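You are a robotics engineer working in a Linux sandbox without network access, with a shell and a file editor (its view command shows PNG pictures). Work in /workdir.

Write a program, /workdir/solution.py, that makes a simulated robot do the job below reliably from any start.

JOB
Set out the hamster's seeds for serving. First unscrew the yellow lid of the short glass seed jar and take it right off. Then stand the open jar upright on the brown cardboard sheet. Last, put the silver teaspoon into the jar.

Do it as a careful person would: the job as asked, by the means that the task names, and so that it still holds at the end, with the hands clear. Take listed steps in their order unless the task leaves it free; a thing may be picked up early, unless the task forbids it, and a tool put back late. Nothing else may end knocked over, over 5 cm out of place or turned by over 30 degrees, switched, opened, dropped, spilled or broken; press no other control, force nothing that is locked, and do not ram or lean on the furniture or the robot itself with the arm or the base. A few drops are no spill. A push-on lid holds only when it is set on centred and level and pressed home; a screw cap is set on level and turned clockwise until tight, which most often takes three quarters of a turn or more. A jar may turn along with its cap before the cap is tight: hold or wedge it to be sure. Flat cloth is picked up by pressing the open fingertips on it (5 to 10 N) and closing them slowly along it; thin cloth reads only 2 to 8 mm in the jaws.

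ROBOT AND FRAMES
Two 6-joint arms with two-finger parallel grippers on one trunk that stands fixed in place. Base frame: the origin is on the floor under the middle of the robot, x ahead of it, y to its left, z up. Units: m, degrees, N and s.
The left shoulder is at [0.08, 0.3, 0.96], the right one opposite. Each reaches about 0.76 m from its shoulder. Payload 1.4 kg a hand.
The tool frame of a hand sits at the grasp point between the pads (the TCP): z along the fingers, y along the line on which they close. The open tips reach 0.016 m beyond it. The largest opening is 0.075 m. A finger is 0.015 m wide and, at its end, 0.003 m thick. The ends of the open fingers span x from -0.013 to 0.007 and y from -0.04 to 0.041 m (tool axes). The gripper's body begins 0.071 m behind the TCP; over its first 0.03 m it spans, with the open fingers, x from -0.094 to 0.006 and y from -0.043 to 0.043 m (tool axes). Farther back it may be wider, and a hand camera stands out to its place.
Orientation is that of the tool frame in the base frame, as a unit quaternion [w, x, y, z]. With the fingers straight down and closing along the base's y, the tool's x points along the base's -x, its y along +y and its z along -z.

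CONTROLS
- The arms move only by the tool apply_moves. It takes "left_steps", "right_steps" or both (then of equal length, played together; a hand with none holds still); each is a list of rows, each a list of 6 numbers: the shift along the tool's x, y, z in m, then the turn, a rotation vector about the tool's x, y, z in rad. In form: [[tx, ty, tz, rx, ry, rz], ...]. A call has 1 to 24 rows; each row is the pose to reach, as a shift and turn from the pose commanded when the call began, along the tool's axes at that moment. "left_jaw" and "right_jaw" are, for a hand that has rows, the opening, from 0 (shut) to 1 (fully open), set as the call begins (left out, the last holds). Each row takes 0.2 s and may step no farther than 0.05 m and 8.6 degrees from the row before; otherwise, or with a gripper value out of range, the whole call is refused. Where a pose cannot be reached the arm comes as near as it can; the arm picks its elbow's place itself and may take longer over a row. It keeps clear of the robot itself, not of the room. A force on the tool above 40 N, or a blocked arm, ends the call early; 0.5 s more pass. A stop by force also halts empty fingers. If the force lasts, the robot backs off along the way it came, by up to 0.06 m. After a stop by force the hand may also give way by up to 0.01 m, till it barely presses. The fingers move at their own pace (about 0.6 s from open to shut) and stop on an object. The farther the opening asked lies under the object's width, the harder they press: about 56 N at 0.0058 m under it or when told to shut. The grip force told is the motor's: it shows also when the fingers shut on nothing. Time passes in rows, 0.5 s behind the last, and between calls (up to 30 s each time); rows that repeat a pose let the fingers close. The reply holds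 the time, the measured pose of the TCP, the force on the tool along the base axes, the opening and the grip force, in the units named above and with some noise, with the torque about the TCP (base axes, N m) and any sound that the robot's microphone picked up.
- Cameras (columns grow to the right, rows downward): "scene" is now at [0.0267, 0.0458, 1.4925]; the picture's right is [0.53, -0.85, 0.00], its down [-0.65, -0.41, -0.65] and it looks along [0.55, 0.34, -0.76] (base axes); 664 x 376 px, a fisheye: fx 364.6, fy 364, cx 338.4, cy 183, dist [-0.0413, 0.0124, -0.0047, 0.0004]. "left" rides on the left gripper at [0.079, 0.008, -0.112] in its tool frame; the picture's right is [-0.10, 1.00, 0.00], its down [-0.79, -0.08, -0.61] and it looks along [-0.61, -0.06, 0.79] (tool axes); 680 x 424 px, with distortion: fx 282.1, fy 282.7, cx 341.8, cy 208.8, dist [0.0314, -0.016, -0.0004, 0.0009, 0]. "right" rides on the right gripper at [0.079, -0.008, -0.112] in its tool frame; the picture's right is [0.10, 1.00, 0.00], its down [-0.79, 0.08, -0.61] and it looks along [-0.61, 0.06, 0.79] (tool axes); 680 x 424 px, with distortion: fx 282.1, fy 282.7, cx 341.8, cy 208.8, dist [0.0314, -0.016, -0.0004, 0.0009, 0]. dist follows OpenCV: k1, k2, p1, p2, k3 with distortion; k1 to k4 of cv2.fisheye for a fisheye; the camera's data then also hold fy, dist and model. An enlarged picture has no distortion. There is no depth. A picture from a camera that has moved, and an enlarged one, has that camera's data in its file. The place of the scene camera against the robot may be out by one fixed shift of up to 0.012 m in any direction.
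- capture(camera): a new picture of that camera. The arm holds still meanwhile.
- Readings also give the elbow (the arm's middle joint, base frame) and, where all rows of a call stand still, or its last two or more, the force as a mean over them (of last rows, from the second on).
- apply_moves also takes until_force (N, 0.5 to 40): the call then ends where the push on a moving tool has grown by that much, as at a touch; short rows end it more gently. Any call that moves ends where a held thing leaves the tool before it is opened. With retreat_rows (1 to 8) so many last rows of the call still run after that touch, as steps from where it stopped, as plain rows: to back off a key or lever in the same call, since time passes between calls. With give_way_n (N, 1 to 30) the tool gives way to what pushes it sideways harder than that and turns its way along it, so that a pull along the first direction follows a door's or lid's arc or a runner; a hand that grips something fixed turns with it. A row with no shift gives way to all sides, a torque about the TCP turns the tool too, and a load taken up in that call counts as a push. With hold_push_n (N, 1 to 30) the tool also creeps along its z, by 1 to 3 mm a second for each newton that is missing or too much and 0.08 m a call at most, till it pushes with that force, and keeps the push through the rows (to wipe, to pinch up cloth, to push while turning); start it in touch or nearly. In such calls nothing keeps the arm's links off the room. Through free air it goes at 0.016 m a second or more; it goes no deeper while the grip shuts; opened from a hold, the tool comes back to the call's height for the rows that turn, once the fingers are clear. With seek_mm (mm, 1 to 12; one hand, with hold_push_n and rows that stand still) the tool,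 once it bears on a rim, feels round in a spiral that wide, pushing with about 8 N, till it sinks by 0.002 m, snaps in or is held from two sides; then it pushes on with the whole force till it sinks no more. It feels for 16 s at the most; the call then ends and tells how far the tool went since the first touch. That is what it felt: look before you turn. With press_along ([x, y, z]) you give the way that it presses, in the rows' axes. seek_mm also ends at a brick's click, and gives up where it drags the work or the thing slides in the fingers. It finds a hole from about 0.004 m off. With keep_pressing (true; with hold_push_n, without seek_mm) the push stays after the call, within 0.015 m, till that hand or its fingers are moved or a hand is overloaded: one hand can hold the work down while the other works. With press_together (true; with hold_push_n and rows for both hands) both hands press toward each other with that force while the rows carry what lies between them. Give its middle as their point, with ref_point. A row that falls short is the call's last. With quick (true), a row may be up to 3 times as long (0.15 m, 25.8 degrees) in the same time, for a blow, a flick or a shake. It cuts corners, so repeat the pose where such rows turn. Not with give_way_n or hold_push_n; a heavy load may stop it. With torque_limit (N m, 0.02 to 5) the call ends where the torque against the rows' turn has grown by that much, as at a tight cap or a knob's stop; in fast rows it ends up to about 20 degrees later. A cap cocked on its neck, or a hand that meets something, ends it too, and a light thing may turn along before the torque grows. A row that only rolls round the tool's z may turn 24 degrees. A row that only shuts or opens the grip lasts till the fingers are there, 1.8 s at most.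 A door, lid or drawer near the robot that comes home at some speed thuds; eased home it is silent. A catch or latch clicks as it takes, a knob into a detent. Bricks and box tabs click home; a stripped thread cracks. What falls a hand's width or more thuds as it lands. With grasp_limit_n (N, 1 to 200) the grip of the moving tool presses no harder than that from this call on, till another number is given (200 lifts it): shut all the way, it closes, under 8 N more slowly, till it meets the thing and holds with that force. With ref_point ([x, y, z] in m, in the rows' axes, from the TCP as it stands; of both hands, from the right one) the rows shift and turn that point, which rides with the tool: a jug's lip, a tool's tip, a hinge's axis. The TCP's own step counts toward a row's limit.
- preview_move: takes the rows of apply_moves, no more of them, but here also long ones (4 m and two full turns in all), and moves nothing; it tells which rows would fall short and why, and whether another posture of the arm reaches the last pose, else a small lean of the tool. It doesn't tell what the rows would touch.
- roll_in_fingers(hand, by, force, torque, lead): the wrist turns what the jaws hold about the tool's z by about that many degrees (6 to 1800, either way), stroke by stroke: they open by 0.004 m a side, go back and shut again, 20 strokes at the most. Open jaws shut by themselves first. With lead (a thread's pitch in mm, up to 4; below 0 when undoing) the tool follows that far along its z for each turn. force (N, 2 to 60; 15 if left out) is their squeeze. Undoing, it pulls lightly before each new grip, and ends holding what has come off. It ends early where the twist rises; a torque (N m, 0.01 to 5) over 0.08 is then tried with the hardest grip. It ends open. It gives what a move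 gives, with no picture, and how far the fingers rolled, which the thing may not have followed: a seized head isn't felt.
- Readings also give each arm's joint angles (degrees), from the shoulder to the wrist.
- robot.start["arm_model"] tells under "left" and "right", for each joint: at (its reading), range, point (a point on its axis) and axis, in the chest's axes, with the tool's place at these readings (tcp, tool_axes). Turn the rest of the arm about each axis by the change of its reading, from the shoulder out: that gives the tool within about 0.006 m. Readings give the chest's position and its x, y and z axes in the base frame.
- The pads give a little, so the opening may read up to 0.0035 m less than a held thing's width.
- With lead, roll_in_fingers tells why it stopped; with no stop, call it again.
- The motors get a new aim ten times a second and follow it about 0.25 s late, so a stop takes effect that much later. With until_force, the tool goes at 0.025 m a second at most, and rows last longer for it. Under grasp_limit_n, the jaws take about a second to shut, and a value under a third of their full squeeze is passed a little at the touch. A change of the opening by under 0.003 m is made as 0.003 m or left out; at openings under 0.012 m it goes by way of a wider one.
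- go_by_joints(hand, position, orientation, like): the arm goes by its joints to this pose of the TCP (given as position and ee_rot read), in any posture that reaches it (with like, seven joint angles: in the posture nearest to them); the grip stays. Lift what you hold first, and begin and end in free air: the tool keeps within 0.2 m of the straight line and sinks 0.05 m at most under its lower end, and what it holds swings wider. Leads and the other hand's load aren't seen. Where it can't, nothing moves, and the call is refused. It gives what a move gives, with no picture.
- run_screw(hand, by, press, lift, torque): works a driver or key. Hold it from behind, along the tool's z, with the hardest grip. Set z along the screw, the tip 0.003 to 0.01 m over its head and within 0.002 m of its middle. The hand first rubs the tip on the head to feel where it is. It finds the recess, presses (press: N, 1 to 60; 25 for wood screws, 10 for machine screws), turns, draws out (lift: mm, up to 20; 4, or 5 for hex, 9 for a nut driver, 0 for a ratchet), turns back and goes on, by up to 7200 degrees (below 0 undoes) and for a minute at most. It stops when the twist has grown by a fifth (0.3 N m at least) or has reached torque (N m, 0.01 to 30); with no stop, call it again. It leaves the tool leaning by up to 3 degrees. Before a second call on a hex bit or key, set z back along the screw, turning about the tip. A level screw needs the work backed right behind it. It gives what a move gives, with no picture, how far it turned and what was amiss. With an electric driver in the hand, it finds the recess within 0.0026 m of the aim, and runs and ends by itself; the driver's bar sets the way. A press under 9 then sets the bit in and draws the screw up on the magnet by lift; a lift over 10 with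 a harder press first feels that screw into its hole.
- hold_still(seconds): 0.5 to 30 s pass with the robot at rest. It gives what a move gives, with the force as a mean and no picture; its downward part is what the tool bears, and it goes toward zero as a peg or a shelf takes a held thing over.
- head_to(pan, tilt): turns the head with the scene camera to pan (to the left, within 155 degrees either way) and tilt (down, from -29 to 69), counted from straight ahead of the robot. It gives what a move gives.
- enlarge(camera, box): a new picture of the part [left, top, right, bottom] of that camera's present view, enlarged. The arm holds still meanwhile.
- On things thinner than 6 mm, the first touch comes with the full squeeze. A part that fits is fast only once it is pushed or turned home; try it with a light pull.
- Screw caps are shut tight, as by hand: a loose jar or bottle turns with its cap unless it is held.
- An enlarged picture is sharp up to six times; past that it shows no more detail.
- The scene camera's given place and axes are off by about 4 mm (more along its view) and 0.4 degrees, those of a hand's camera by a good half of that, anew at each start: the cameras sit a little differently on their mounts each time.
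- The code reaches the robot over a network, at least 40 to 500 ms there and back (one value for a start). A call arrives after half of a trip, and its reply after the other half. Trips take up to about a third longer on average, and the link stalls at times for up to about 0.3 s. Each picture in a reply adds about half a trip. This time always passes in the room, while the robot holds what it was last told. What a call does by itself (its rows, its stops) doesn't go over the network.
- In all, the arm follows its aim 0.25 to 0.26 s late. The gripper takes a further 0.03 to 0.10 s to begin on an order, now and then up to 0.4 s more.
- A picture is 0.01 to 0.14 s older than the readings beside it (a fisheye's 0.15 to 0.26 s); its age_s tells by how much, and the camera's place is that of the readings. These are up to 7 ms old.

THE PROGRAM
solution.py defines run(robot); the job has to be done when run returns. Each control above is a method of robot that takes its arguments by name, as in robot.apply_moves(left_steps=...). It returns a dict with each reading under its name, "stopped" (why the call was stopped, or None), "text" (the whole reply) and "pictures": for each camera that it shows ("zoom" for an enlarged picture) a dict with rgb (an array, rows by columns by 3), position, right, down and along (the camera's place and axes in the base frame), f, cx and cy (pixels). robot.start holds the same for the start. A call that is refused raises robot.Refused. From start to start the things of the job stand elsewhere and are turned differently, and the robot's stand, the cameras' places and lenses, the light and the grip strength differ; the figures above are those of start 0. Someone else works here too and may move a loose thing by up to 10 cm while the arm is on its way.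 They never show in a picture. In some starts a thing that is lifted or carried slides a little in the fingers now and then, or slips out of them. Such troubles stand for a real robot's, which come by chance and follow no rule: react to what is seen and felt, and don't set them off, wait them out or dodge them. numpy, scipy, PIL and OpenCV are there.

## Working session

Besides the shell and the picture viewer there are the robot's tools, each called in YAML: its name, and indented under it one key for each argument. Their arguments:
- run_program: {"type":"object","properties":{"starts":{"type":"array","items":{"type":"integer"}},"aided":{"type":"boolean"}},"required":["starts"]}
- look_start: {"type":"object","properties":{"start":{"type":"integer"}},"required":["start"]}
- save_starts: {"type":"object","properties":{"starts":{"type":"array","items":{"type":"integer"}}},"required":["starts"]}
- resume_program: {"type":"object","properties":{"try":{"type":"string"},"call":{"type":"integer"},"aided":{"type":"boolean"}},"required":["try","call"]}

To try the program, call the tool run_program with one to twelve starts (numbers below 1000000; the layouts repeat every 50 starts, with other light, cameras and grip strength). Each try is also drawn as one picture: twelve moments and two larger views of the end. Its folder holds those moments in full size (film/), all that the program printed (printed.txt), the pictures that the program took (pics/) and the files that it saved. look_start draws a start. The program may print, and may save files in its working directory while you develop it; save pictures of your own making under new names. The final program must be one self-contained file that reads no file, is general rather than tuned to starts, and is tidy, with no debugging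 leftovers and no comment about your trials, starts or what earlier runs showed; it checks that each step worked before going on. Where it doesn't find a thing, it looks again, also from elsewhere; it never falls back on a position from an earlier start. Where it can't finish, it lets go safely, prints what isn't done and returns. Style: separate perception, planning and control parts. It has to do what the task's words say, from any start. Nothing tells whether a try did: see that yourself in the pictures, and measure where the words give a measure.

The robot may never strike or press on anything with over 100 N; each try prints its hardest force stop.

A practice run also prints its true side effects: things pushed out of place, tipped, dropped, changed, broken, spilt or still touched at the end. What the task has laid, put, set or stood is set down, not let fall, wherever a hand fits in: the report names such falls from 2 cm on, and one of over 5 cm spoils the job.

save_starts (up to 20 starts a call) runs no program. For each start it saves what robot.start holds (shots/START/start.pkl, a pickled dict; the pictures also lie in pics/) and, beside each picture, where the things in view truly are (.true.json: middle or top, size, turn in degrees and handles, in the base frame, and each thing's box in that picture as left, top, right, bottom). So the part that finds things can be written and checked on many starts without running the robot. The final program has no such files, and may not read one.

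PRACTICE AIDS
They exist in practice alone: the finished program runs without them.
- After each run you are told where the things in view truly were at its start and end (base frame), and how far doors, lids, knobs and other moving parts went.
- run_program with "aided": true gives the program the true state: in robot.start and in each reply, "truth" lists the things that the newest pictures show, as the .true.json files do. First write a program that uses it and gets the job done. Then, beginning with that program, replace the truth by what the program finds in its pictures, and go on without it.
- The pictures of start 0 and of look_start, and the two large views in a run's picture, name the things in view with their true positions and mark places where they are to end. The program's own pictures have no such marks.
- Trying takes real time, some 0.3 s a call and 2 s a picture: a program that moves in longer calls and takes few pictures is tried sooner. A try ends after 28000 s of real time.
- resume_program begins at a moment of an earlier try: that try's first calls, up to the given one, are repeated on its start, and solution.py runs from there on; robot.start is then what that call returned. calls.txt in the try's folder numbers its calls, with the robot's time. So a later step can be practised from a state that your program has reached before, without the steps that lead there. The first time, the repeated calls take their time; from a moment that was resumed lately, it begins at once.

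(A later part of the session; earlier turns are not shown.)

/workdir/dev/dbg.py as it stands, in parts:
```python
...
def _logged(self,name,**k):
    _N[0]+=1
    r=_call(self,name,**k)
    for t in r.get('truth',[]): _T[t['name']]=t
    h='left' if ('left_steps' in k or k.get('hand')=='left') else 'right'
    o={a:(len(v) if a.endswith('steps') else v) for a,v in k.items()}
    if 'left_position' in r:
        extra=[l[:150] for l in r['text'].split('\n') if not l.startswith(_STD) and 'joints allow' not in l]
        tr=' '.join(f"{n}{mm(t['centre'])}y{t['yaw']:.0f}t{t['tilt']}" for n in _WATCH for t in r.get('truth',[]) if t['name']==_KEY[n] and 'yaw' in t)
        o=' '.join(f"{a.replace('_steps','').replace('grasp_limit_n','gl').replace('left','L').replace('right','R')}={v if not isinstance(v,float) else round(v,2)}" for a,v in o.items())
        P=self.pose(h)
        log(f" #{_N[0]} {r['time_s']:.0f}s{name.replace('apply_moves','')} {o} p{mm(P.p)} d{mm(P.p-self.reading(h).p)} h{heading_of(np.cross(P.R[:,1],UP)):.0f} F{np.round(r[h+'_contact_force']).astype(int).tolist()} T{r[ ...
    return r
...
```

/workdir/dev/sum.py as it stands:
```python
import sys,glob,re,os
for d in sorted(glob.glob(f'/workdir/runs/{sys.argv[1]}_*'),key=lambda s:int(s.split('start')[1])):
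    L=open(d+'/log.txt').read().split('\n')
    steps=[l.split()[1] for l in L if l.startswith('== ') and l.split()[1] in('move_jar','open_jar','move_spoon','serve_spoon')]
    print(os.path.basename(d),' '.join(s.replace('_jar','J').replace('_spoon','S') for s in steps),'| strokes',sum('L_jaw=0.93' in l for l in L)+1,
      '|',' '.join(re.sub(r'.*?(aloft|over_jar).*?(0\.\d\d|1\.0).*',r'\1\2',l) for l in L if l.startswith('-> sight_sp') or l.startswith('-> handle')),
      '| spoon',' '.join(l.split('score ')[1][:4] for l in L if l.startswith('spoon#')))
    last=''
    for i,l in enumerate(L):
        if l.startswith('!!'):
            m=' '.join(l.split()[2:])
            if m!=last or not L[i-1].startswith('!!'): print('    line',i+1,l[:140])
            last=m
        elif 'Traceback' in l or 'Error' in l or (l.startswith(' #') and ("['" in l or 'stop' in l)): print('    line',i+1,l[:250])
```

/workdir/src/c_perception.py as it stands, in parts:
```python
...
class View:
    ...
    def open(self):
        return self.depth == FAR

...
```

```bash
cd /workdir && python3 dev/sum.py 016 | cut -c1-150 | uniq -f2 ; for n in 19 20 24; do echo $n; grep -n "^note jar" runs/016_start$n/log.txt | head -8| cut -c1-120; done; grep -n "plan at" runs/016_start2[12]/log.txt | cut -c10-120 | head -30
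```

```text
016_start0 openJ moveJ openJ moveJ serveS | strokes 5 | aloft0.68 aloft0.76 over_jar0.96 | spoon 0.96 0.96 0.96 0.96 0.89 0.73
016_start18 openJ moveJ openJ moveJ serveS moveS serveS moveS serveS moveS serveS moveS serveS | strokes 6 | aloft0.58 over_jar1.0 | spoon 0.90 0.91 0
    line 229  #170 285s R=7 p[452 -59 790] d[-2 -1 -4] h68 F[0 0 0] T0.02 w0.0 spoon[467 -94 757]y61t0 stopped in row 5 (right hand): the held thing l
    line 230 !! lay_down the spoon slipped out of the right hand
    line 263  #191 319s R=6 p[454 -115 790] d[-2 -1 -4] h60 F[2 0 -1] T0.01 w0.0 spoon[463 -101 757]y61t5 stopped in row 6 (right hand): the held thin
    line 264 !! take_spoon the spoon slipped out of the right hand
    line 299  #214 355s R=6 p[458 -99 787] d[-2 -1 -4] h60 F[0 0 -2] T0.0 w0.0 spoon[451 -107 757]y58t13 stopped in row 6 (right hand): the held thing
    line 300 !! take_spoon the spoon slipped out of the right hand
016_start19 openJ moveJ openJ moveJ openJ moveJ | strokes 5 |  | spoon 0.97 0.97 0.97 0.98
    line 49  #31 43s R=3 p[441 -111 825] d[-8 -3 -10] h26 F[-1 -1 3] T-0.01 w63.3 jar[455 -114 800]y131t2 stopped in row 3 (right hand): the arm was b
    line 50 !! move_jar the right arm was stopped: stopped in row 3 (right hand): the arm was blocked; the commanded pose is now the measured one
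    line 53  #32 44s R=5 p[446 -108 823] d[-8 -3 -10] h26 F[-2 -3 7] T0.05 w63.3 jar[461 -110 800]y131t1  ['stops so far: 1']
    line 54  #33 46s R=5 p[448 -107 822] d[-8 -3 -10] h26 F[-5 -3 10] T-0.04 w63.3 jar[463 -109 800]y131t2  ['stops so far: 1']
    line 55  #34 47s R=5 p[448 -106 821] d[-8 -3 -10] h26 F[-3 -2 10] T0.01 w63.3 jar[463 -109 800]y131t2  ['stops so far: 1']
    line 58  #35 49s R=2 R_jaw=1.0 gl=200.0 p[424 -117 787] d[-8 -4 -8] h26 F[0 -1 2] T-0.08 w75.0 jar[463 -110 799]y131t0  ['stops so far: 1']
    line 59  #36 51s R=8 p[370 -142 831] d[-7 -4 -8] h27 F[4 2 -1] T-0.04 w75.0 jar[463 -110 799]y131t0  ['stops so far: 1']
    line 60  #37 55s R=19 p[271 -400 951] d[-4 -0 -3] h0 F[-1 0 -2] T-0.01 w75.0 jar[463 -110 799]y131t0  ['stops so far: 1']
    line 85  #42 64s R=16 p[351 -160 883] d[-6 -4 -9] h26 F[4 2 1] T-0.09 w75.0 jar[463 -110 799]y131t0  ['stops so far: 1']
    line 87  #44 66s R=4 p[392 -139 852] d[-8 -4 -10] h26 F[-2 -3 1] T0.07 w75.0 jar[463 -110 799]y131t0  ['stops so far: 1']
    line 89  #46 68s R=3 p[416 -126 832] d[-7 -5 -9] h26 F[-4 -1 2] T0.09 w75.0 jar[463 -110 799]y131t0  ['stops so far: 1']
    line 91  #48 69s R=2 p[416 -128 831] d[-6 -5 -9] h26 F[1 -1 1] T0.06 w75.0 jar[463 -110 799]y131t0  ['stops so far: 1']
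    line 92  #49 71s R=6 p[453 -110 803] d[-7 -5 -10] h26 F[-4 -1 2] T-0.04 w75.0 jar[463 -110 799]y131t0  ['stops so far: 1']
    line 93  #50 72s R=2 p[453 -109 802] d[-7 -5 -10] h26 F[-2 -2 2] T0.02 w75.0 jar[463 -110 799]y131t0  ['stops so far: 1']
    line 94  #51 73s R=2 R_jaw=0.0 gl=40.0 p[453 -110 802] d[-7 -5 -10] h26 F[-3 -1 2] T-0.01 w63.4 jar[463 -110 799]y131t0  ['stops so far: 1']
    line 97  #53 76s R=3 p[447 -112 804] d[-7 -5 -9] h26 F[1 2 -5] T-0.02 w63.4 jar[456 -113 800]y132t2  ['stops so far: 1']
    line 98  #54 77s R=3 p[450 -112 810] d[-7 -5 -10] h26 F[2 0 -4] T0.04 w63.4 jar[458 -112 806]y131t1  ['stops so far: 1']
    line 99  #55 81s R=15 p[447 -143 810] d[-7 -5 -9] h22 F[2 1 -5] T-0.01 w63.4 jar[456 -142 806]y127t1  ['stops so far: 1']
    line 103  #58 84s R=2 p[449 -142 810] d[-7 -3 -10] h22 F[-2 1 3] T-0.06 w63.4 jar[458 -143 807]y127t1  ['stops so far: 1']
    line 104  #59 85s R=3 p[452 -144 805] d[-7 -2 -9] h22 F[-2 -1 1] T0.01 w63.4 jar[461 -145 802]y127t0  ['stops so far: 1']
    line 105  #60 86s R=3 p[451 -142 802] d[-7 -3 -9] h22 F[0 1 3] T-0.05 w63.4 jar[460 -144 799]y128t0  ['stops so far: 1']
    line 106  #61 87s R=3 p[453 -142 803] d[-7 -3 -9] h22 F[-2 -1 4] T-0.01 w63.4 jar[462 -143 799]y127t1  ['stops so far: 1']
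    line 107  #62 89s R=3 p[453 -141 802] d[-7 -3 -9] h22 F[-3 -1 4] T0.07 w63.4 jar[463 -143 799]y127t1  ['stops so far: 1']
    line 110  #63 90s R=2 R_jaw=1.0 gl=200.0 p[454 -140 803] d[-7 -3 -10] h22 F[-3 -1 2] T0.02 w75.0 jar[464 -143 799]y127t0  ['stops so far: 1']
    line 111  #64 92s R=8 p[399 -162 846] d[-7 -3 -9] h22 F[4 1 -3] T0.03 w75.0 jar[464 -143 799]y127t0  ['stops so far: 1']
    line 114  #65 97s R=20 p[270 -403 949] d[-6 -0 -3] h-0 F[-3 1 -2] T-0.02 w75.0 jar[464 -143 799]y127t0  ['stops so far: 1']
    line 125  #70 105s R=24 p[428 -221 886] d[-4 3 -10] h72 F[0 -2 2] T0.0 w75.0 jar[464 -143 799]y127t0 lid[464 -143 844]y127t0  ['stops so far: 1']
    line 127  #72 108s R=7 p[434 -218 779] d[-4 2 -6] h72 F[-2 -2 3] T0.07 w75.0 jar[464 -143 799]y127t0 lid[464 -143 844]y127t0  ['stops so far: 1']
    line 129  #74 110s R=3 p[437 -190 776] d[-2 0 -6] h72 F[-1 0 2] T0.02 w75.0 jar[464 -143 799]y127t0 lid[464 -143 844]y127t0  ['stops so far: 1']
    line 131  #76 111s R=2 p[435 -191 772] d[-1 -0 -5] h72 F[1 1 -2] T0.05 w75.0 jar[464 -143 799]y127t0 lid[464 -143 844]y127t0  ['stops so far: 1']
    line 132  #77 112s R=3 p[439 -191 778] d[-1 -0 -5] h72 F[1 1 -4] T0.02 w75.0 jar[464 -143 799]y127t0 lid[464 -143 844]y127t0  ['stops so far: 1']
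    line 133  #78 114s R=6 p[457 -142 775] d[-1 -0 -6] h72 F[-2 -1 3] T0.03 w75.0 jar[464 -143 799]y127t0 lid[464 -143 844]y127t0  ['stops so far: 1']
    line 134  #79 115s R=2 p[452 -143 772] d[-1 -0 -6] h72 F[1 1 -1] T0.0 w75.0 jar[464 -143 799]y127t0 lid[464 -143 844]y127t0  ['stops so far: 1']
    line 135  #80 116s R=2 p[455 -144 774] d[-1 -0 -6] h72 F[-1 0 -2] T-0.01 w75.0 jar[464 -143 799]y127t0 lid[464 -143 844]y127t0  ['stops so far: 1'
    line 136  #81 117s R=2 R_jaw=0.0 gl=200.0 p[455 -144 774] d[-1 -0 -6] h72 F[-1 0 -1] T-0.02 w64.7 jar[463 -143 799]y127t0 lid[463 -143 844]y127t0 
    line 139  #83 123s L=24 p[434 -21 908] d[-4 2 -11] h-80 F[0 1 2] T0.03 w75.0 jar[463 -143 799]y127t0 lid[463 -143 844]y127t0  ['stops so far: 1']
    line 141  #85 125s L=4 p[441 -62 877] d[-11 -6 6] h-80 F[-5 3 -1] T-0.05 w75.0 jar[463 -143 799]y127t0 lid[463 -143 844]y127t0  ['stops so far: 1'
    line 143  #87 127s L=3 p[449 -96 861] d[-13 -6 4] h-80 F[-4 3 1] T0.0 w75.0 jar[463 -143 799]y127t0 lid[463 -143 844]y127t0  ['stops so far: 1']
    line 145  #89 129s L=2 p[451 -97 865] d[-14 -7 5] h-79 F[-2 1 0] T-0.01 w75.0 jar[463 -143 799]y127t0 lid[463 -143 844]y127t0  ['stops so far: 1']
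    line 146  #90 130s L=2 p[450 -95 863] d[-14 -7 5] h-80 F[-1 0 0] T0.03 w75.0 jar[463 -143 799]y127t0 lid[463 -143 844]y127t0  ['stops so far: 1']
    line 147  #91 131s L=6 p[457 -142 844] d[-14 -7 5] h-80 F[-4 2 0] T-0.06 w75.0 jar[463 -143 799]y127t0 lid[464 -143 844]y127t0  ['stops so far: 1'
    line 149  #92 133s L=8 p[459 -143 843] d[-10 -7 5] h-110 F[-7 3 2] T0.01 w75.0 jar[464 -143 799]y127t0 lid[464 -143 844]y127t0  ['stops so far: 1'
    line 150  #93 134s L=2 p[459 -141 839] d[-10 -7 5] h-110 F[4 -2 -1] T0.01 w75.0 jar[464 -143 799]y127t0 lid[464 -143 844]y127t0  ['stops so far: 1
    line 151  #94 135s L=2 p[459 -141 842] d[-10 -7 5] h-110 F[2 -2 -2] T-0.01 w75.0 jar[464 -143 799]y127t0 lid[464 -143 844]y127t0  ['stops so far: 
    line 152  #95 136s L=2 p[459 -141 844] d[-10 -7 5] h-110 F[-1 -1 -2] T-0.02 w75.0 jar[463 -143 799]y127t0 lid[463 -143 844]y127t0  ['stops so far:
    line 153  #96 138s L=2 L_jaw=0.0 gl=200.0 p[464 -140 844] d[-10 -7 5] h-110 F[-4 1 1] T0.24 w54.6 jar[459 -139 800]y129t0 lid[459 -139 845]y129t0 
    line 154  #97 141s L=14 p[447 -135 837] d[-12 -9 3] h-51 F[6 -5 -2] T-0.1 w54.6 jar[451 -134 800]y132t2 lid[452 -133 846]y-172t2  ['stops so far: 
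    line 155  #98 143s L=5 p[445 -130 841] d[-12 -9 3] h-51 F[6 -8 -10] T0.05 w54.5 jar[447 -130 803]y133t3 lid[449 -129 848]y-172t3  ['stops so far: 
    line 156  #99 144s L=4 p[446 -131 838] d[-12 -9 3] h-50 F[2 -1 0] T-0.04 w54.5 jar[450 -130 802]y132t2 lid[451 -130 848]y-172t2  ['stops so far: 1
    line 157  #100 146s L=2 L_jaw=0.93 gl=200.0 p[446 -133 840] d[-12 -9 3] h-50 F[1 -1 1] T0.07 w69.5 jar[459 -140 800]y129t2 lid[461 -138 845]y-175t
    line 158  #101 149s L=15 p[461 -146 857] d[-10 -7 5] h-110 F[-14 6 2] T0.06 w69.5 jar[460 -140 800]y128t2 lid[461 -139 845]y-176t2  ['stops so far
    line 159  #102 150s L=3 p[458 -143 848] d[-10 -7 5] h-110 F[-2 0 2] T-0.01 w69.6 jar[460 -140 800]y128t2 lid[461 -139 845]y-176t2  ['stops so far:
    line 160  #103 151s L=2 p[458 -140 844] d[-10 -7 5] h-110 F[-8 3 2] T-0.02 w69.6 jar[460 -140 800]y128t2 lid[461 -139 845]y-176t2  ['stops so far:
    line 161  #104 153s L=2 L_jaw=0.0 gl=200.0 p[462 -141 844] d[-10 -7 5] h-110 F[-4 1 1] T0.01 w55.0 jar[458 -138 800]y129t2 lid[459 -137 845]y-175t
    line 162  #105 156s L=14 p[453 -138 837] d[-12 -9 3] h-50 F[6 -5 -3] T-0.11 w55.0 jar[456 -135 800]y130t2 lid[456 -133 846]y-114t2  ['stops so far
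    line 163  #106 158s L=5 p[452 -136 851] d[-12 -9 3] h-50 F[3 -3 0] T-0.02 w54.5 jar[459 -139 800]y129t2 lid[460 -138 846]y-116t2  ['stops so far: 
    line 164  #107 160s L=4 p[453 -138 850] d[-12 -9 3] h-50 F[-1 1 4] T0.01 w54.5 jar[461 -141 800]y128t2 lid[461 -139 846]y-116t2  ['stops so far: 1
    line 165  #108 161s L=2 L_jaw=0.93 gl=200.0 p[452 -137 843] d[-12 -9 3] h-50 F[0 1 2] T0.07 w69.5 jar[461 -141 800]y128t2 lid[462 -139 846]y-116t2
    line 166  #109 164s L=15 p[459 -142 841] d[-10 -7 5] h-110 F[-12 5 2] T0.07 w69.6 jar[461 -141 800]y128t2 lid[462 -139 846]y-116t2  ['stops so far
    line 167  #110 165s L=2 p[459 -142 842] d[-10 -7 5] h-110 F[-6 2 0] T0.05 w69.6 jar[461 -141 800]y128t2 lid[462 -139 846]y-116t2  ['stops so far: 
    line 168  #111 166s L=2 p[459 -141 843] d[-10 -7 5] h-110 F[-5 1 -1] T0.02 w69.6 jar[461 -141 800]y128t2 lid[462 -139 846]y-116t2  ['stops so far:
    line 169  #112 168s L=2 L_jaw=0.0 gl=200.0 p[462 -141 844] d[-10 -7 5] h-110 F[4 -2 0] T-0.02 w54.8 jar[458 -138 801]y129t2 lid[459 -137 847]y-115
    line 170  #113 171s L=14 p[450 -135 837] d[-12 -9 3] h-50 F[10 -7 0] T-0.18 w54.8 jar[452 -132 801]y131t2 lid[453 -130 848]y-55t2  ['stops so far:
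    line 171  #114 173s L=5 p[446 -130 840] d[-11 -9 3] h-50 F[5 -6 -12] T0.03 w54.8 jar[447 -127 803]y133t2 lid[448 -126 850]y-55t2  ['stops so far: 
    line 172  #115 174s L=4 p[448 -131 838] d[-11 -9 3] h-50 F[1 -2 0] T-0.02 w54.8 jar[450 -129 803]y132t2 lid[450 -127 850]y-55t2  ['stops so far: 1
    line 173  #116 175s L=2 L_jaw=0.93 gl=200.0 p[449 -133 841] d[-12 -9 3] h-49 F[0 0 1] T0.01 w69.8 jar[462 -141 800]y128t3 lid[462 -139 847]y-59t3 
    line 174  #117 179s L=15 p[460 -144 857] d[-10 -7 5] h-110 F[-6 3 2] T0.06 w69.8 jar[462 -141 800]y128t3 lid[463 -139 847]y-59t3  ['stops so far: 
    line 175  #118 180s L=3 p[460 -142 848] d[-10 -7 5] h-110 F[-7 2 1] T-0.01 w69.8 jar[462 -141 800]y128t3 lid[463 -139 847]y-59t3  ['stops so far: 
    line 176  #119 181s L=2 p[460 -142 847] d[-10 -7 5] h-110 F[-2 0 2] T-0.06 w69.9 jar[462 -141 800]y128t3 lid[463 -139 847]y-59t3  ['stops so far: 
    line 177  #120 182s L=2 L_jaw=0.0 gl=200.0 p[463 -142 847] d[-10 -7 5] h-110 F[-2 0 1] T0.06 w54.6 jar[460 -139 800]y129t3 lid[461 -137 847]y-58t3
    line 178  #121 186s L=14 p[453 -136 840] d[-12 -9 3] h-50 F[5 -7 -3] T-0.07 w54.6 jar[455 -133 801]y130t3 lid[455 -130 849]y2t3  ['stops so far: 1
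    line 179  #122 187s L=5 p[449 -133 843] d[-12 -9 3] h-50 F[3 -5 -8] T0.05 w54.6 jar[450 -130 803]y132t3 lid[451 -128 850]y2t3  ['stops so far: 1']
    line 180  #123 189s L=4 p[451 -134 841] d[-12 -9 3] h-50 F[1 -2 2] T0.0 w54.6 jar[452 -131 802]y131t3 lid[453 -129 849]y2t3  ['stops so far: 1']
    line 181  #124 190s L=2 L_jaw=0.93 gl=200.0 p[450 -136 842] d[-12 -9 3] h-51 F[0 -1 2] T0.03 w69.6 jar[460 -139 800]y128t4 lid[461 -137 848]y-1t4 
    line 182  #125 193s L=15 p[461 -145 852] d[-10 -7 5] h-110 F[0 0 1] T0.04 w69.6 jar[461 -140 800]y128t4 lid[462 -137 848]y-1t4  ['stops so far: 1'
    line 183  #126 194s L=3 p[458 -142 846] d[-10 -7 5] h-110 F[-7 3 1] T0.03 w69.6 jar[461 -140 800]y128t4 lid[462 -137 848]y-1t4  ['stops so far: 1'
    line 184  #127 196s L=2 L_jaw=0.0 gl=200.0 p[463 -142 845] d[-10 -7 5] h-110 F[-5 1 1] T0.01 w54.5 jar[459 -138 801]y129t4 lid[460 -135 848]y-1t3 
    line 185  #128 199s L=14 p[451 -136 847] d[-12 -9 3] h-50 F[0 0 -1] T-0.09 w54.5 jar[459 -138 800]y129t4 lid[451 -129 858]y60t5  ['stops so far: 1
    line 186  #129 201s L=5 p[448 -136 864] d[-12 -9 3] h-51 F[0 0 -3] T0.01 w54.5 jar[459 -138 800]y129t4 lid[449 -129 875]y60t5  ['stops so far: 1']
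    line 187  #130 202s L=5 p[448 -135 884] d[-12 -9 3] h-51 F[0 1 -3] T0.02 w54.4 jar[459 -138 800]y129t4 lid[448 -129 895]y60t5  ['stops so far: 1']
    line 188  #131 203s L=3 p[454 -143 893] d[-12 -9 3] h-50 F[-2 4 0] T-0.03 w54.4 jar[459 -138 800]y129t4 lid[454 -136 905]y59t7  ['stops so far: 1'
    line 189  #132 204s L=3 p[456 -141 882] d[-12 -9 3] h-50 F[-3 4 1] T0.01 w54.4 jar[459 -138 800]y129t4 lid[455 -135 894]y60t6  ['stops so far: 1']
    line 193  #134 210s L=16 p[589 -95 794] d[-9 -13 1] h-36 F[-5 3 1] T-0.01 w54.4 jar[460 -139 800]y128t4 lid[589 -88 803]y74t17  ['stops so far: 1'
    line 194  #135 212s L=5 p[588 -93 782] d[-9 -13 1] h-36 F[-1 0 2] T0.02 w54.4 jar[460 -139 800]y128t4 lid[589 -86 792]y74t17  ['stops so far: 1']
    line 195  #136 213s L=5 p[589 -94 769] d[-9 -13 1] h-37 F[2 -2 1] T0.01 w54.4 jar[460 -139 800]y128t4 lid[589 -86 777]y74t18  ['stops so far: 1']
    line 196  #137 214s L=3 p[588 -94 764] d[-9 -13 1] h-37 F[0 0 1] T0.02 w54.4 jar[460 -139 800]y128t4 lid[589 -86 773]y74t17  ['stops so far: 1']
    line 197  #138 215s L=3 p[588 -94 760] d[-9 -13 1] h-37 F[-4 3 2] T0.0 w54.4 jar[461 -139 800]y128t4 lid[589 -86 770]y74t17  ['stops so far: 1']
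    line 198  #139 216s L=3 p[590 -94 759] d[-9 -13 1] h-36 F[-6 3 5] T0.04 w54.4 jar[461 -139 800]y128t4 lid[590 -86 769]y74t16  ['stops so far: 1']
    line 199  #140 218s L=3 p[589 -94 759] d[-9 -13 1] h-37 F[-4 3 5] T0.08 w54.4 jar[461 -139 800]y128t4 lid[591 -86 769]y74t17  ['stops so far: 1']
    line 202  #141 219s L=2 L_jaw=1.0 gl=200.0 p[587 -99 760] d[-9 -13 1] h-37 F[-6 2 4] T0.08 w74.9 jar[461 -139 800]y128t4 lid[585 -83 757]y75t0  ['
    line 203  #142 221s L=6 p[557 -71 775] d[-9 -12 2] h-37 F[5 -4 -2] T-0.05 w75.0 jar[461 -139 800]y128t4 lid[585 -83 757]y75t0  ['stops so far: 1']
    line 206  #143 222s R=2 R_jaw=1.0 gl=200.0 p[455 -144 775] d[1 -3 -7] h73 F[0 0 1] T0.09 w74.6 jar[460 -141 799]y126t0 lid[585 -83 757]y75t0  ['st
    line 207  #144 224s R=8 p[439 -217 784] d[-1 -2 -7] h71 F[1 -2 0] T-0.01 w74.6 jar[460 -141 799]y126t0 lid[585 -83 757]y75t0  ['stops so far: 1']
    line 209  #145 230s L=24 p[364 393 935] d[5 -10 1] h-6 F[6 0 1] T0.04 w75.0 jar[460 -141 799]y126t0 lid[585 -83 757]y75t0  ['stops so far: 1']
    line 210  #146 231s L=6 p[266 420 953] d[7 -7 0] h1 F[3 1 1] T0.04 w75.0 jar[460 -141 799]y126t0 lid[585 -83 757]y75t0  ['stops so far: 1']
    line 211  #147 237s R=24 p[267 -401 946] d[-7 -1 -1] h-0 F[2 0 -1] T0.02 w74.6 jar[460 -141 799]y126t0  ['stops so far: 1']
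    line 222  #152 245s L=24 p[370 -56 884] d[-10 -8 4] h-49 F[0 1 2] T-0.04 w75.0 jar[460 -141 799]y126t0  ['stops so far: 1']
    line 224  #154 247s L=5 p[401 -90 849] d[-9 -10 6] h-48 F[-4 3 1] T0.05 w75.0 jar[460 -141 799]y126t0  ['stops so far: 1']
    line 226  #156 249s L=3 p[426 -112 832] d[-10 -11 4] h-49 F[-4 5 1] T0.03 w75.0 jar[460 -141 799]y126t0  ['stops so far: 1']
    line 228  #158 250s L=2 p[427 -112 831] d[-10 -11 5] h-48 F[-4 2 1] T-0.03 w75.0 jar[460 -141 799]y126t0  ['stops so far: 1']
    line 229  #159 251s L=2 p[425 -112 830] d[-10 -11 5] h-48 F[0 0 0] T0.04 w75.0 jar[460 -141 799]y126t0  ['stops so far: 1']
    line 230  #160 253s L=6 p[453 -142 802] d[-10 -12 4] h-48 F[-5 4 2] T0.01 w75.0 jar[460 -141 799]y126t0  ['stops so far: 1']
    line 231  #161 254s L=2 L_jaw=0.0 gl=40.0 p[453 -142 803] d[-10 -12 4] h-48 F[-3 4 2] T-0.01 w64.7 jar[459 -141 799]y126t0  ['stops so far: 1']
    line 234  #163 257s L=3 p[450 -139 805] d[-10 -12 4] h-48 F[4 -4 -6] T0.05 w64.7 jar[455 -139 800]y126t2  ['stops so far: 1']
    line 235  #164 258s L=3 p[446 -138 808] d[-10 -12 4] h-49 F[-1 1 -3] T0.0 w64.7 jar[453 -136 803]y125t2  ['stops so far: 1']
    line 236  #165 259s L=3 p[452 -139 815] d[-10 -12 4] h-48 F[1 -2 -4] T0.02 w64.7 jar[456 -139 810]y125t1  ['stops so far: 1']
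    line 237  #166 265s L=24 p[540 160 809] d[-2 -14 6] h-15 F[2 0 -3] T-0.02 w63.6 jar[545 168 807]y155t4  ['stops so far: 1']
    line 238  #167 266s L=5 p[559 210 810] d[-0 -14 6] h-9 F[-4 0 0] T0.03 w63.7 jar[563 220 809]y160t4  ['stops so far: 1']
    line 242  #170 269s L=3 p[565 215 811] d[-0 -12 7] h-9 F[-3 1 0] T-0.01 w63.7 jar[569 226 808]y160t2  ['stops so far: 1']
    line 243  #171 270s L=2 p[566 216 812] d[0 -12 6] h-9 F[-5 1 -3] T0.04 w63.7 jar[571 226 810]y161t2  ['stops so far: 1']
    line 244  #172 272s L=3 p[568 214 810] d[-0 -12 7] h-9 F[0 0 1] T-0.05 w63.7 jar[573 225 807]y161t1  ['stops so far: 1']
    line 245  #173 273s L=3 p[567 215 806] d[-0 -12 7] h-9 F[-1 0 0] T-0.01 w63.7 jar[572 224 803]y160t1  ['stops so far: 1']
    line 246  #174 274s L=3 p[568 215 805] d[-0 -12 7] h-9 F[-3 1 2] T-0.07 w63.7 jar[573 224 803]y160t1  ['stops so far: 1']
    line 247  #175 275s L=3 p[570 216 805] d[-0 -12 7] h-9 F[-3 0 2] T-0.05 w63.7 jar[575 224 803]y160t1  ['stops so far: 1']
    line 250  #176 276s L=2 L_jaw=1.0 gl=200.0 p[570 216 804] d[-0 -12 7] h-9 F[-2 1 2] T-0.1 w74.7 jar[575 224 803]y160t0  ['stops so far: 1']
    line 251  #177 278s L=8 p[514 223 849] d[-0 -12 7] h-9 F[4 0 -2] T-0.08 w74.7 jar[575 224 803]y160t0  ['stops so far: 1']
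    line 254  #178 283s L=18 p[271 418 951] d[12 -4 -4] h0 F[0 0 -2] T0.04 w74.7 jar[575 224 803]y160t0  ['stops so far: 1']
    line 259  #183 287s L=14 p[400 139 980] d[6 -15 -3] h-0 F[-4 2 -2] T-0.01 w74.7 jar[575 224 803]y160t0  ['stops so far: 1']
    line 261  #185 291s L=14 p[267 420 952] d[10 -3 -4] h-0 F[2 1 2] T0.05 w74.7 jar[575 224 803]y160t0  ['stops so far: 1']
    line 263  #186 295s L=15 p[398 140 981] d[3 -13 3] h-0 F[-4 4 -2] T-0.08 w74.7 jar[575 224 803]y160t0  ['stops so far: 1']
    line 265  #188 299s L=15 p[269 415 949] d[10 -4 -3] h-0 F[3 -1 0] T0.02 w74.7 jar[575 224 803]y160t0  ['stops so far: 1']
    line 267  #189 302s R=14 p[399 -133 977] d[-2 -10 -0] h-0 F[-3 -2 -1] T0.01 w74.6 jar[575 224 803]y160t0  ['stops so far: 1']
    line 269  #191 306s R=14 p[268 -398 948] d[-7 -5 2] h-0 F[3 -1 1] T-0.03 w74.6 jar[575 224 803]y160t0  ['stops so far: 1']
    line 271  #192 310s R=15 p[398 -134 977] d[-2 -11 -3] h0 F[-3 -2 -2] T0.07 w74.6 jar[575 224 803]y160t0  ['stops so far: 1']
    line 273  #194 314s R=15 p[271 -394 952] d[-7 -4 1] h-0 F[3 -1 0] T-0.03 w74.6 jar[575 224 803]y160t0  ['stops so far: 1']
    line 275 !! survey the jar is not to be seen
    line 281  #199 319s L=14 p[397 138 982] d[5 -13 -1] h-0 F[-6 2 -2] T-0.02 w74.7 jar[575 224 803]y160t0  ['stops so far: 1']
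    line 283  #201 322s L=14 p[268 417 950] d[10 -3 -3] h0 F[3 1 1] T0.02 w74.7 jar[575 224 803]y160t0  ['stops so far: 1']
    line 285  #202 326s L=15 p[396 139 981] d[3 -13 3] h-1 F[-3 3 -1] T-0.08 w74.7 jar[575 224 803]y160t0  ['stops so far: 1']
    line 287  #204 330s L=15 p[270 413 948] d[10 -3 -3] h0 F[2 1 0] T0.01 w74.7 jar[575 224 803]y160t0  ['stops so far: 1']
    line 289  #205 334s R=14 p[398 -132 988] d[-1 -10 -1] h0 F[-2 -2 -2] T0.03 w74.6 jar[575 224 803]y160t0  ['stops so far: 1']
    line 291  #207 338s R=14 p[267 -398 949] d[-7 -5 2] h0 F[4 0 2] T-0.06 w74.6 jar[575 224 803]y160t0  ['stops so far: 1']
    line 293  #208 341s R=15 p[396 -131 981] d[-2 -12 -2] h0 F[-2 -1 -1] T0.09 w74.6 jar[575 224 803]y160t0  ['stops so far: 1']
    line 295  #210 345s R=15 p[269 -397 948] d[-7 -5 2] h-0 F[3 -1 1] T-0.07 w74.6 jar[575 224 803]y160t0  ['stops so far: 1']
    line 297 !! survey the jar is not to be seen
    line 303  #215 350s L=14 p[395 137 982] d[6 -13 -0] h-0 F[-9 5 -3] T-0.01 w74.7 jar[575 224 803]y160t0  ['stops so far: 1']
    line 305  #217 354s L=14 p[269 418 951] d[10 -3 -3] h0 F[3 1 2] T0.06 w74.7 jar[575 224 803]y160t0  ['stops so far: 1']
    line 307  #218 357s L=15 p[400 138 984] d[3 -13 4] h-0 F[-3 2 -2] T-0.04 w74.7 jar[575 224 803]y160t0  ['stops so far: 1']
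    line 309  #220 362s L=15 p[271 417 950] d[10 -3 -2] h0 F[2 0 0] T0.06 w74.7 jar[575 224 803]y160t0  ['stops so far: 1']
    line 311  #221 365s R=14 p[399 -131 981] d[-1 -11 -1] h-0 F[-4 -3 -2] T0.04 w74.6 jar[575 224 803]y160t0  ['stops so far: 1']
    line 313  #223 369s R=14 p[268 -398 950] d[-7 -5 2] h-0 F[3 -1 2] T-0.03 w74.6 jar[575 224 803]y160t0  ['stops so far: 1']
    line 315  #224 373s R=15 p[395 -132 982] d[-1 -12 -2] h0 F[-5 -5 -4] T0.07 w74.6 jar[575 224 803]y160t0  ['stops so far: 1']
    line 317  #226 377s R=15 p[269 -395 948] d[-7 -5 2] h-0 F[0 1 -1] T-0.05 w74.6 jar[575 224 803]y160t0  ['stops so far: 1']
    line 319 !! survey the jar is not to be seen
    line 325  #231 381s L=14 p[396 139 986] d[6 -13 -0] h-0 F[-3 2 -1] T-0.02 w74.7 jar[575 224 803]y160t0  ['stops so far: 1']
    line 327  #233 385s L=14 p[270 416 949] d[10 -3 -3] h-0 F[4 1 1] T0.05 w74.7 jar[575 224 803]y160t0  ['stops so far: 1']
    line 329  #234 389s L=15 p[396 140 980] d[3 -13 4] h0 F[-4 2 -2] T-0.04 w74.7 jar[575 224 803]y160t0  ['stops so far: 1']
    line 331  #236 393s L=15 p[271 416 949] d[10 -3 -2] h0 F[3 1 1] T0.03 w74.7 jar[575 224 803]y160t0  ['stops so far: 1']
    line 333  #237 396s R=14 p[398 -131 982] d[-0 -11 -1] h0 F[-6 -2 -2] T0.05 w74.6 jar[575 224 803]y160t0  ['stops so far: 1']
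    line 335  #239 400s R=14 p[267 -398 954] d[-7 -5 2] h-0 F[4 -1 1] T-0.06 w74.6 jar[575 224 803]y160t0  ['stops so far: 1']
    line 337  #240 404s R=15 p[398 -131 986] d[-1 -12 -2] h0 F[-4 -3 -2] T0.01 w74.6 jar[575 224 803]y160t0  ['stops so far: 1']
    line 339  #242 408s R=15 p[268 -396 948] d[-7 -5 2] h-0 F[3 -1 0] T-0.01 w74.6 jar[575 224 803]y160t0  ['stops so far: 1']
    line 341 !! survey the jar is not to be seen
    line 347  #247 412s L=14 p[397 135 980] d[6 -13 -0] h-0 F[-5 2 -2] T0.0 w74.7 jar[575 224 803]y160t0  ['stops so far: 1']
    line 349  #249 416s L=14 p[266 417 951] d[10 -3 -3] h-0 F[4 1 1] T0.03 w74.7 jar[575 224 803]y160t0  ['stops so far: 1']
    line 351  #250 420s L=15 p[398 139 983] d[3 -13 4] h-0 F[-2 2 -1] T-0.05 w74.7 jar[575 224 803]y160t0  ['stops so far: 1']
    line 353  #252 424s L=15 p[270 416 950] d[10 -3 -2] h0 F[2 0 0] T0.0 w74.7 jar[575 224 803]y160t0  ['stops so far: 1']
    line 355  #253 427s R=14 p[397 -133 983] d[-0 -11 -1] h0 F[-4 -3 -2] T0.02 w74.6 jar[575 224 803]y160t0  ['stops so far: 1']
    line 357  #255 431s R=14 p[267 -396 949] d[-7 -5 2] h-0 F[3 -1 1] T-0.06 w74.6 jar[575 224 803]y160t0  ['stops so far: 1']
    line 359  #256 435s R=15 p[396 -131 982] d[-1 -12 -2] h0 F[-3 -3 -3] T0.06 w74.6 jar[575 224 803]y160t0  ['stops so far: 1']
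    line 361  #258 439s R=15 p[268 -395 949] d[-8 -5 2] h-0 F[3 -1 1] T-0.05 w74.6 jar[575 224 803]y160t0  ['stops so far: 1']
    line 363 !! survey the jar is not to be seen
016_start20 openJ moveJ openJ moveJ openJ moveJ openJ moveJ openJ moveJ openJ moveJ openJ moveJ openJ moveJ | strokes 5 |  | spoon 0.91 0.91 0.89 0.89
    line 175 !! approach the jar is not where it was
016_start21 openJ moveJ openJ moveJ serveS | strokes 4 | aloft0.82 aloft0.79 over_jar0.99 | spoon 0.96 0.98 0.98 0.98 0.96 0.74
016_start22 openJ moveJ openJ moveJ openJ moveJ serveS | strokes 7 | aloft0.69 aloft0.72 over_jar1.0 | spoon 0.94 0.94 0.95 0.94 0.92 0.92 0.79
016_start23 openJ moveJ serveS | strokes 5 | aloft0.71 over_jar1.0 | spoon 0.93 0.95 0.95 0.77 0.73
016_start24 openJ moveJ openJ moveJ openJ moveJ openJ moveJ openJ moveJ openJ moveJ openJ moveJ openJ moveJ | strokes 5 |  | spoon 0.95 0.95 0.95 0.95
    line 118  #96 163s L=24 p[500 -54 870] d[-5 9 -14] h-37 F[2 -4 -1] T0.08 w10.9 jar[504 -54 804]y95t19 stopped in row 10 (left hand): the held thin
    line 119 !! move_jar the jar slipped out of the left hand
    line 150 !! approach the jar is not where it was
19
6:note jar [532 -106] y0 score 0.94 err[-9 9] y128
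62:note jar [458 -108] y0 score 0.89 err[-5 2] y131
112:note jar [456 -140] y0 score 1.00 err[-8 3] y127
116:note jar [456 -142] y0 score 0.92 err[-8 1] y127
213:note jar [452 -142] y0 score 0.88 err[-8 -1] y126
252:note jar [573 214] y0 score 1.00 err[-2 -10] y160
256:note jar [576 216] y0 score 0.39 err[1 -8] y160
257:note jar [532 -78] y0 score 0.35 err[-43 -302] y160
20
6:note jar [520 -102] y0 score 0.94 err[-11 6] y13
100:note jar [532 -90] y0 score 0.91 err[3 15] y11
142:note jar [625 288] y0 score 1.00 err[-5 18] y50
146:note jar [452 120] y0 score 0.63 err[-178 -150] y50
181:note jar [450 118] y0 score 0.52 err[-180 -152] y50
182:note jar [832 530] y0 score 0.20 err[202 260] y50
183:note jar [448 120] y0 score 0.65 err[-182 -150] y50
218:note jar [448 120] y0 score 0.56 err[-182 -150] y50
24
6:note jar [492 -152] y0 score 0.97 err[7 -4] y94
95:note jar [482 -148] y0 score 0.93 err[-7 -1] y94
126:note jar [520 -80] y0 score 0.73 err[27 -14] y85
156:note jar [520 -80] y0 score 0.72 err[27 -14] y85
192:note jar [522 -78] y0 score 0.64 err[21 -14] y68
222:note jar [524 -78] y0 score 0.64 err[23 -14] y68
252:note jar [524 -78] y0 score 0.64 err[23 -14] y68
282:note jar [524 -78] y0 score 0.64 err[23 -14] y68
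start21/log.txt:13:   plan at [595 -131] inland [230 79] (80, 22, -75, -40)
start21/log.txt:14:   plan at [605 -145] inland [240 65] None
start21/log.txt:15:   plan at [580 -145] inland [215 65] (80, 22, -75, -40)
start21/log.txt:16:   plan at [630 -145] inland [265 65] None
start21/log.txt:17:   plan at [555 -145] inland [190 65] (80, 22, -85, -40)
start21/log.txt:18:   plan at [655 -145] inland [290 65] None
start21/log.txt:19:   plan at [530 -145] inland [165 65] (80, 22, -95, -40)
start21/log.txt:20:   plan at [680 -145] inland [315 65] None
start21/log.txt:21:   plan at [505 -145] inland [140 65] (80, 22, -100, -40)
start21/log.txt:22:   plan at [480 -145] inland [115 65] (80, 30, -100, -40)
start21/log.txt:23:   plan at [455 -145] inland [90 65] (76, 30, -105, -45)
start21/log.txt:24:   plan at [430 -120] inland [65 90] (80, 30, -115, -40)
start21/log.txt:67:   plan at [436 -119] inland [71 88] (76, 30, -115, -45)
start22/log.txt:13:   plan at [416 -167] inland [95 95] None
start22/log.txt:14:   plan at [385 -172] inland [65 90] None
start22/log.txt:15:   plan at [411 -197] inland [90 65] None
start22/log.txt:16:   plan at [385 -147] inland [65 115] None
start22/log.txt:17:   plan at [436 -197] inland [115 65] (68, 30, -105, -50)
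start22/log.txt:18:   plan at [386 -197] inland [65 65] None
start22/log.txt:19:   plan at [385 -122] inland [65 140] None
start22/log.txt:20:   plan at [461 -197] inland [140 65] (68, 22, -105, -55)
start22/log.txt:21:   plan at [385 -97] inland [65 165] None
start22/log.txt:22:   plan at [486 -197] inland [165 65] (72, 22, -95, -50)
start22/log.txt:23:   plan at [385 -72] inland [65 190] None
start22/log.txt:24:   plan at [511 -197] inland [190 65] (72, 22, -90, -50)
start22/log.txt:25:   plan at [536 -197] inland [215 65] None
start22/log.txt:26:   plan at [561 -196] inland [240 65] None
start22/log.txt:27:   plan at [586 -196] inland [265 65] None
start22/log.txt:28:   plan at [611 -196] inland [290 65] None
start22/log.txt:29:   plan at [636 -196] inland [315 65] None
```

```bash
cd /workdir && sed -i "s/and 'joints allow' not in l/and 'joints allow' not in l and 'stops so far' not in l/" dev/dbg.py; sed -i "s/(l.startswith(' #') and (\"\['\" in l or 'stop' in l))/(l.startswith(' #') and 'stopped' in l)/; s/l\[:250\]/l[:170]/" dev/sum.py; sed -n 108,119p runs/016_start24/log.txt | cut -c1-140; sed -n 216,230p runs/016_start18/log.txt | cut -c1-130;  sed -n 258,263p runs/016_start18/log.txt | cut -c1-130; grep "== take_sp" runs/016_start18/log.txt; sed -n 45,49p runs/016_start19/log.txt | cut -c1-130
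python3 - <<'E'
import glob,cv2,numpy as np
ims=[]
for n,c in((19,180),(20,146),(24,104)):
    d=f'runs/016_start{n}'; zi=[int(l.split()[0]) for l in open(d+'/calls.txt') if 'enlarge' in l]; zs=sorted(glob.glob(d+'/pics/*zoom.png'))
    k=min(range(len(zi)),key=lambda i:abs(zi[i]-c)); print(zi[k-1:k+3],zs[k]); ims.append(cv2.imread(zs[k])[:480])
cv2.imwrite('/tmp/m.jpg',np.hstack(ims))
E
```

```text
look#87 left s0.6 jar0.55 table0.72 jar[482 -149] err[-7 -2] 
 #88 150s L=3 p[453 -119 838] d[-5 10 -15] h-47 F[-3 4 1] T0.0 w74.9 jar[489 -147 799]y94t0  
look#89 left s1.0 jar1.00 table0.70 jar[482 -150] err[-7 -3] 
 #90 152s L=2 p[452 -118 834] d[-5 10 -14] h-47 F[-1 2 2] T-0.02 w74.9 jar[489 -147 799]y94t0  
 #91 153s L=6 p[481 -149 807] d[-5 11 -15] h-47 F[-4 4 2] T-0.01 w74.9 jar[489 -147 799]y94t0  
 #92 155s L=2 L_jaw=0.0 gl=40.0 p[481 -149 807] d[-5 11 -15] h-47 F[-1 2 2] T-0.03 w64.0 jar[490 -146 799]y93t0  
look#93 scene s0.1 table0.50 table1.00 jar[482 -150] err[-8 -4] 
-> glance False
 #94 158s L=6 p[476 -140 816] d[-5 11 -14] h-47 F[1 -1 -5] T-0.02 w64.0 jar[483 -138 806]y93t4  
 #95 160s L=5 p[478 -147 841] d[-4 11 -15] h-47 F[2 -3 -5] T-0.02 w64.0 jar[486 -144 831]y93t1  
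 #96 163s L=24 p[500 -54 870] d[-5 9 -14] h-37 F[2 -4 -1] T0.08 w10.9 jar[504 -54 804]y95t19 stopped in row 10 (left hand): the held thing l
!! move_jar the jar slipped out of the left hand
 #159 269s R=2 R_jaw=0.53 gl=200.0 p[454 -188 861] d[-1 -0 -3] h67 F[-4 -1 0] T-0.03 w39.8 spoon[474 -147 757]y67t0  
 #160 271s R=5 p[462 -167 784] d[-1 -0 -2] h68 F[2 1 2] T-0.07 w39.8 spoon[474 -147 757]y67t0  
spoon#161 right score 0.83 spoon[474 -144] err[0 3] y67 moved[1 -0] hand[-1 0 -1]
 #162 273s R=2 R_jaw=0.53 gl=200.0 p[461 -166 783] d[-2 -0 -3] h68 F[0 1 1] T-0.03 w39.8 spoon[474 -147 757]y67t0  
 #163 274s R=2 p[466 -170 787] d[-2 -0 -3] h67 F[-4 -1 1] T-0.02 w39.8 spoon[474 -147 757]y67t0  
 #164 276s R=5 p[463 -170 773] d[-2 -0 -3] h68 F[0 -1 2] T0.04 w39.8 spoon[474 -147 757]y67t0  
 #165 277s R=4 p[464 -170 765] d[-2 -0 -3] h67 F[-3 0 3] T-0.03 w39.8 spoon[474 -147 757]y67t0  
 #166 278s R=3 p[464 -169 764] d[-2 -0 -3] h67 F[2 -1 6] T0.08 w39.8 spoon[474 -147 757]y67t0  
 #167 280s R=3 p[464 -169 764] d[-2 -0 -3] h67 F[2 0 8] T0.07 w39.9 spoon[474 -147 757]y67t0  
-> lower True
 #168 281s R=2 R_jaw=0.0 gl=200.0 p[464 -169 764] d[-2 -0 -3] h67 F[-1 0 8] T0.03 w6.0 spoon[475 -147 757]y67t1  
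 #169 283s R=6 p[464 -169 790] d[-2 -0 -3] h67 F[0 0 -2] T0.0 w6.0 spoon[474 -147 783]y67t1  
== lay_down
 #170 285s R=7 p[452 -59 790] d[-2 -1 -4] h68 F[0 0 0] T0.02 w0.0 spoon[467 -94 757]y61t0 stopped in row 5 (right hand): the held 
!! lay_down the spoon slipped out of the right hand
 #187 313s R=4 p[455 -115 765] d[-2 -1 -3] h61 F[-4 -2 2] T0.05 w40.0 spoon[467 -94 757]y61t0  
 #188 315s R=3 p[455 -114 764] d[-2 -1 -3] h61 F[2 0 5] T0.06 w40.0 spoon[467 -94 757]y61t0  
 #189 316s R=3 p[455 -115 764] d[-2 -1 -3] h61 F[2 1 6] T0.0 w40.0 spoon[467 -94 757]y61t0  
-> lower True
 #190 317s R=2 R_jaw=0.0 gl=200.0 p[454 -114 764] d[-2 -1 -3] h61 F[1 0 6] T0.01 w6.0 spoon[467 -94 757]y60t1  
 #191 319s R=6 p[454 -115 790] d[-2 -1 -4] h60 F[2 0 -1] T0.01 w0.0 spoon[463 -101 757]y61t5 stopped in row 6 (right hand): the he
== take_spoon ('right', np.float64(-0.02), 0, 70, False)
== take_spoon ('right', np.float64(-0.02), 0, 70, False)
== take_spoon ('right', np.float64(0.005), 0, 70, False)
== take_spoon ('right', np.float64(-0.02), 0, 70, False)
== take_spoon ('left', np.float64(-0.045), 0, 90, True)
 #27 37s R=4 p[440 -110 823] d[-8 -3 -9] h26 F[-2 -4 7] T0.0 w63.3 jar[455 -114 800]y132t2  
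 #28 38s R=4 p[440 -110 822] d[-8 -3 -9] h26 F[1 -2 10] T-0.02 w63.3 jar[455 -114 800]y132t2  
 #29 40s R=4 p[439 -110 822] d[-8 -3 -9] h27 F[1 -2 9] T-0.07 w63.3 jar[455 -114 800]y132t2  
 #30 41s R=3 p[438 -110 821] d[-8 -3 -9] h27 F[3 -3 10] T-0.07 w63.3 jar[455 -114 800]y132t2  
 #31 43s R=3 p[441 -111 825] d[-8 -3 -10] h26 F[-1 -1 3] T-0.01 w63.3 jar[455 -114 800]y131t2 stopped in row 3 (right hand): the a
[168, 180, 181, 182] runs/016_start19/pics/212_zoom.png
[144, 147, 148, 149] runs/016_start20/pics/175_zoom.png
[102, 103, 106, 109] runs/016_start24/pics/126_zoom.png
```

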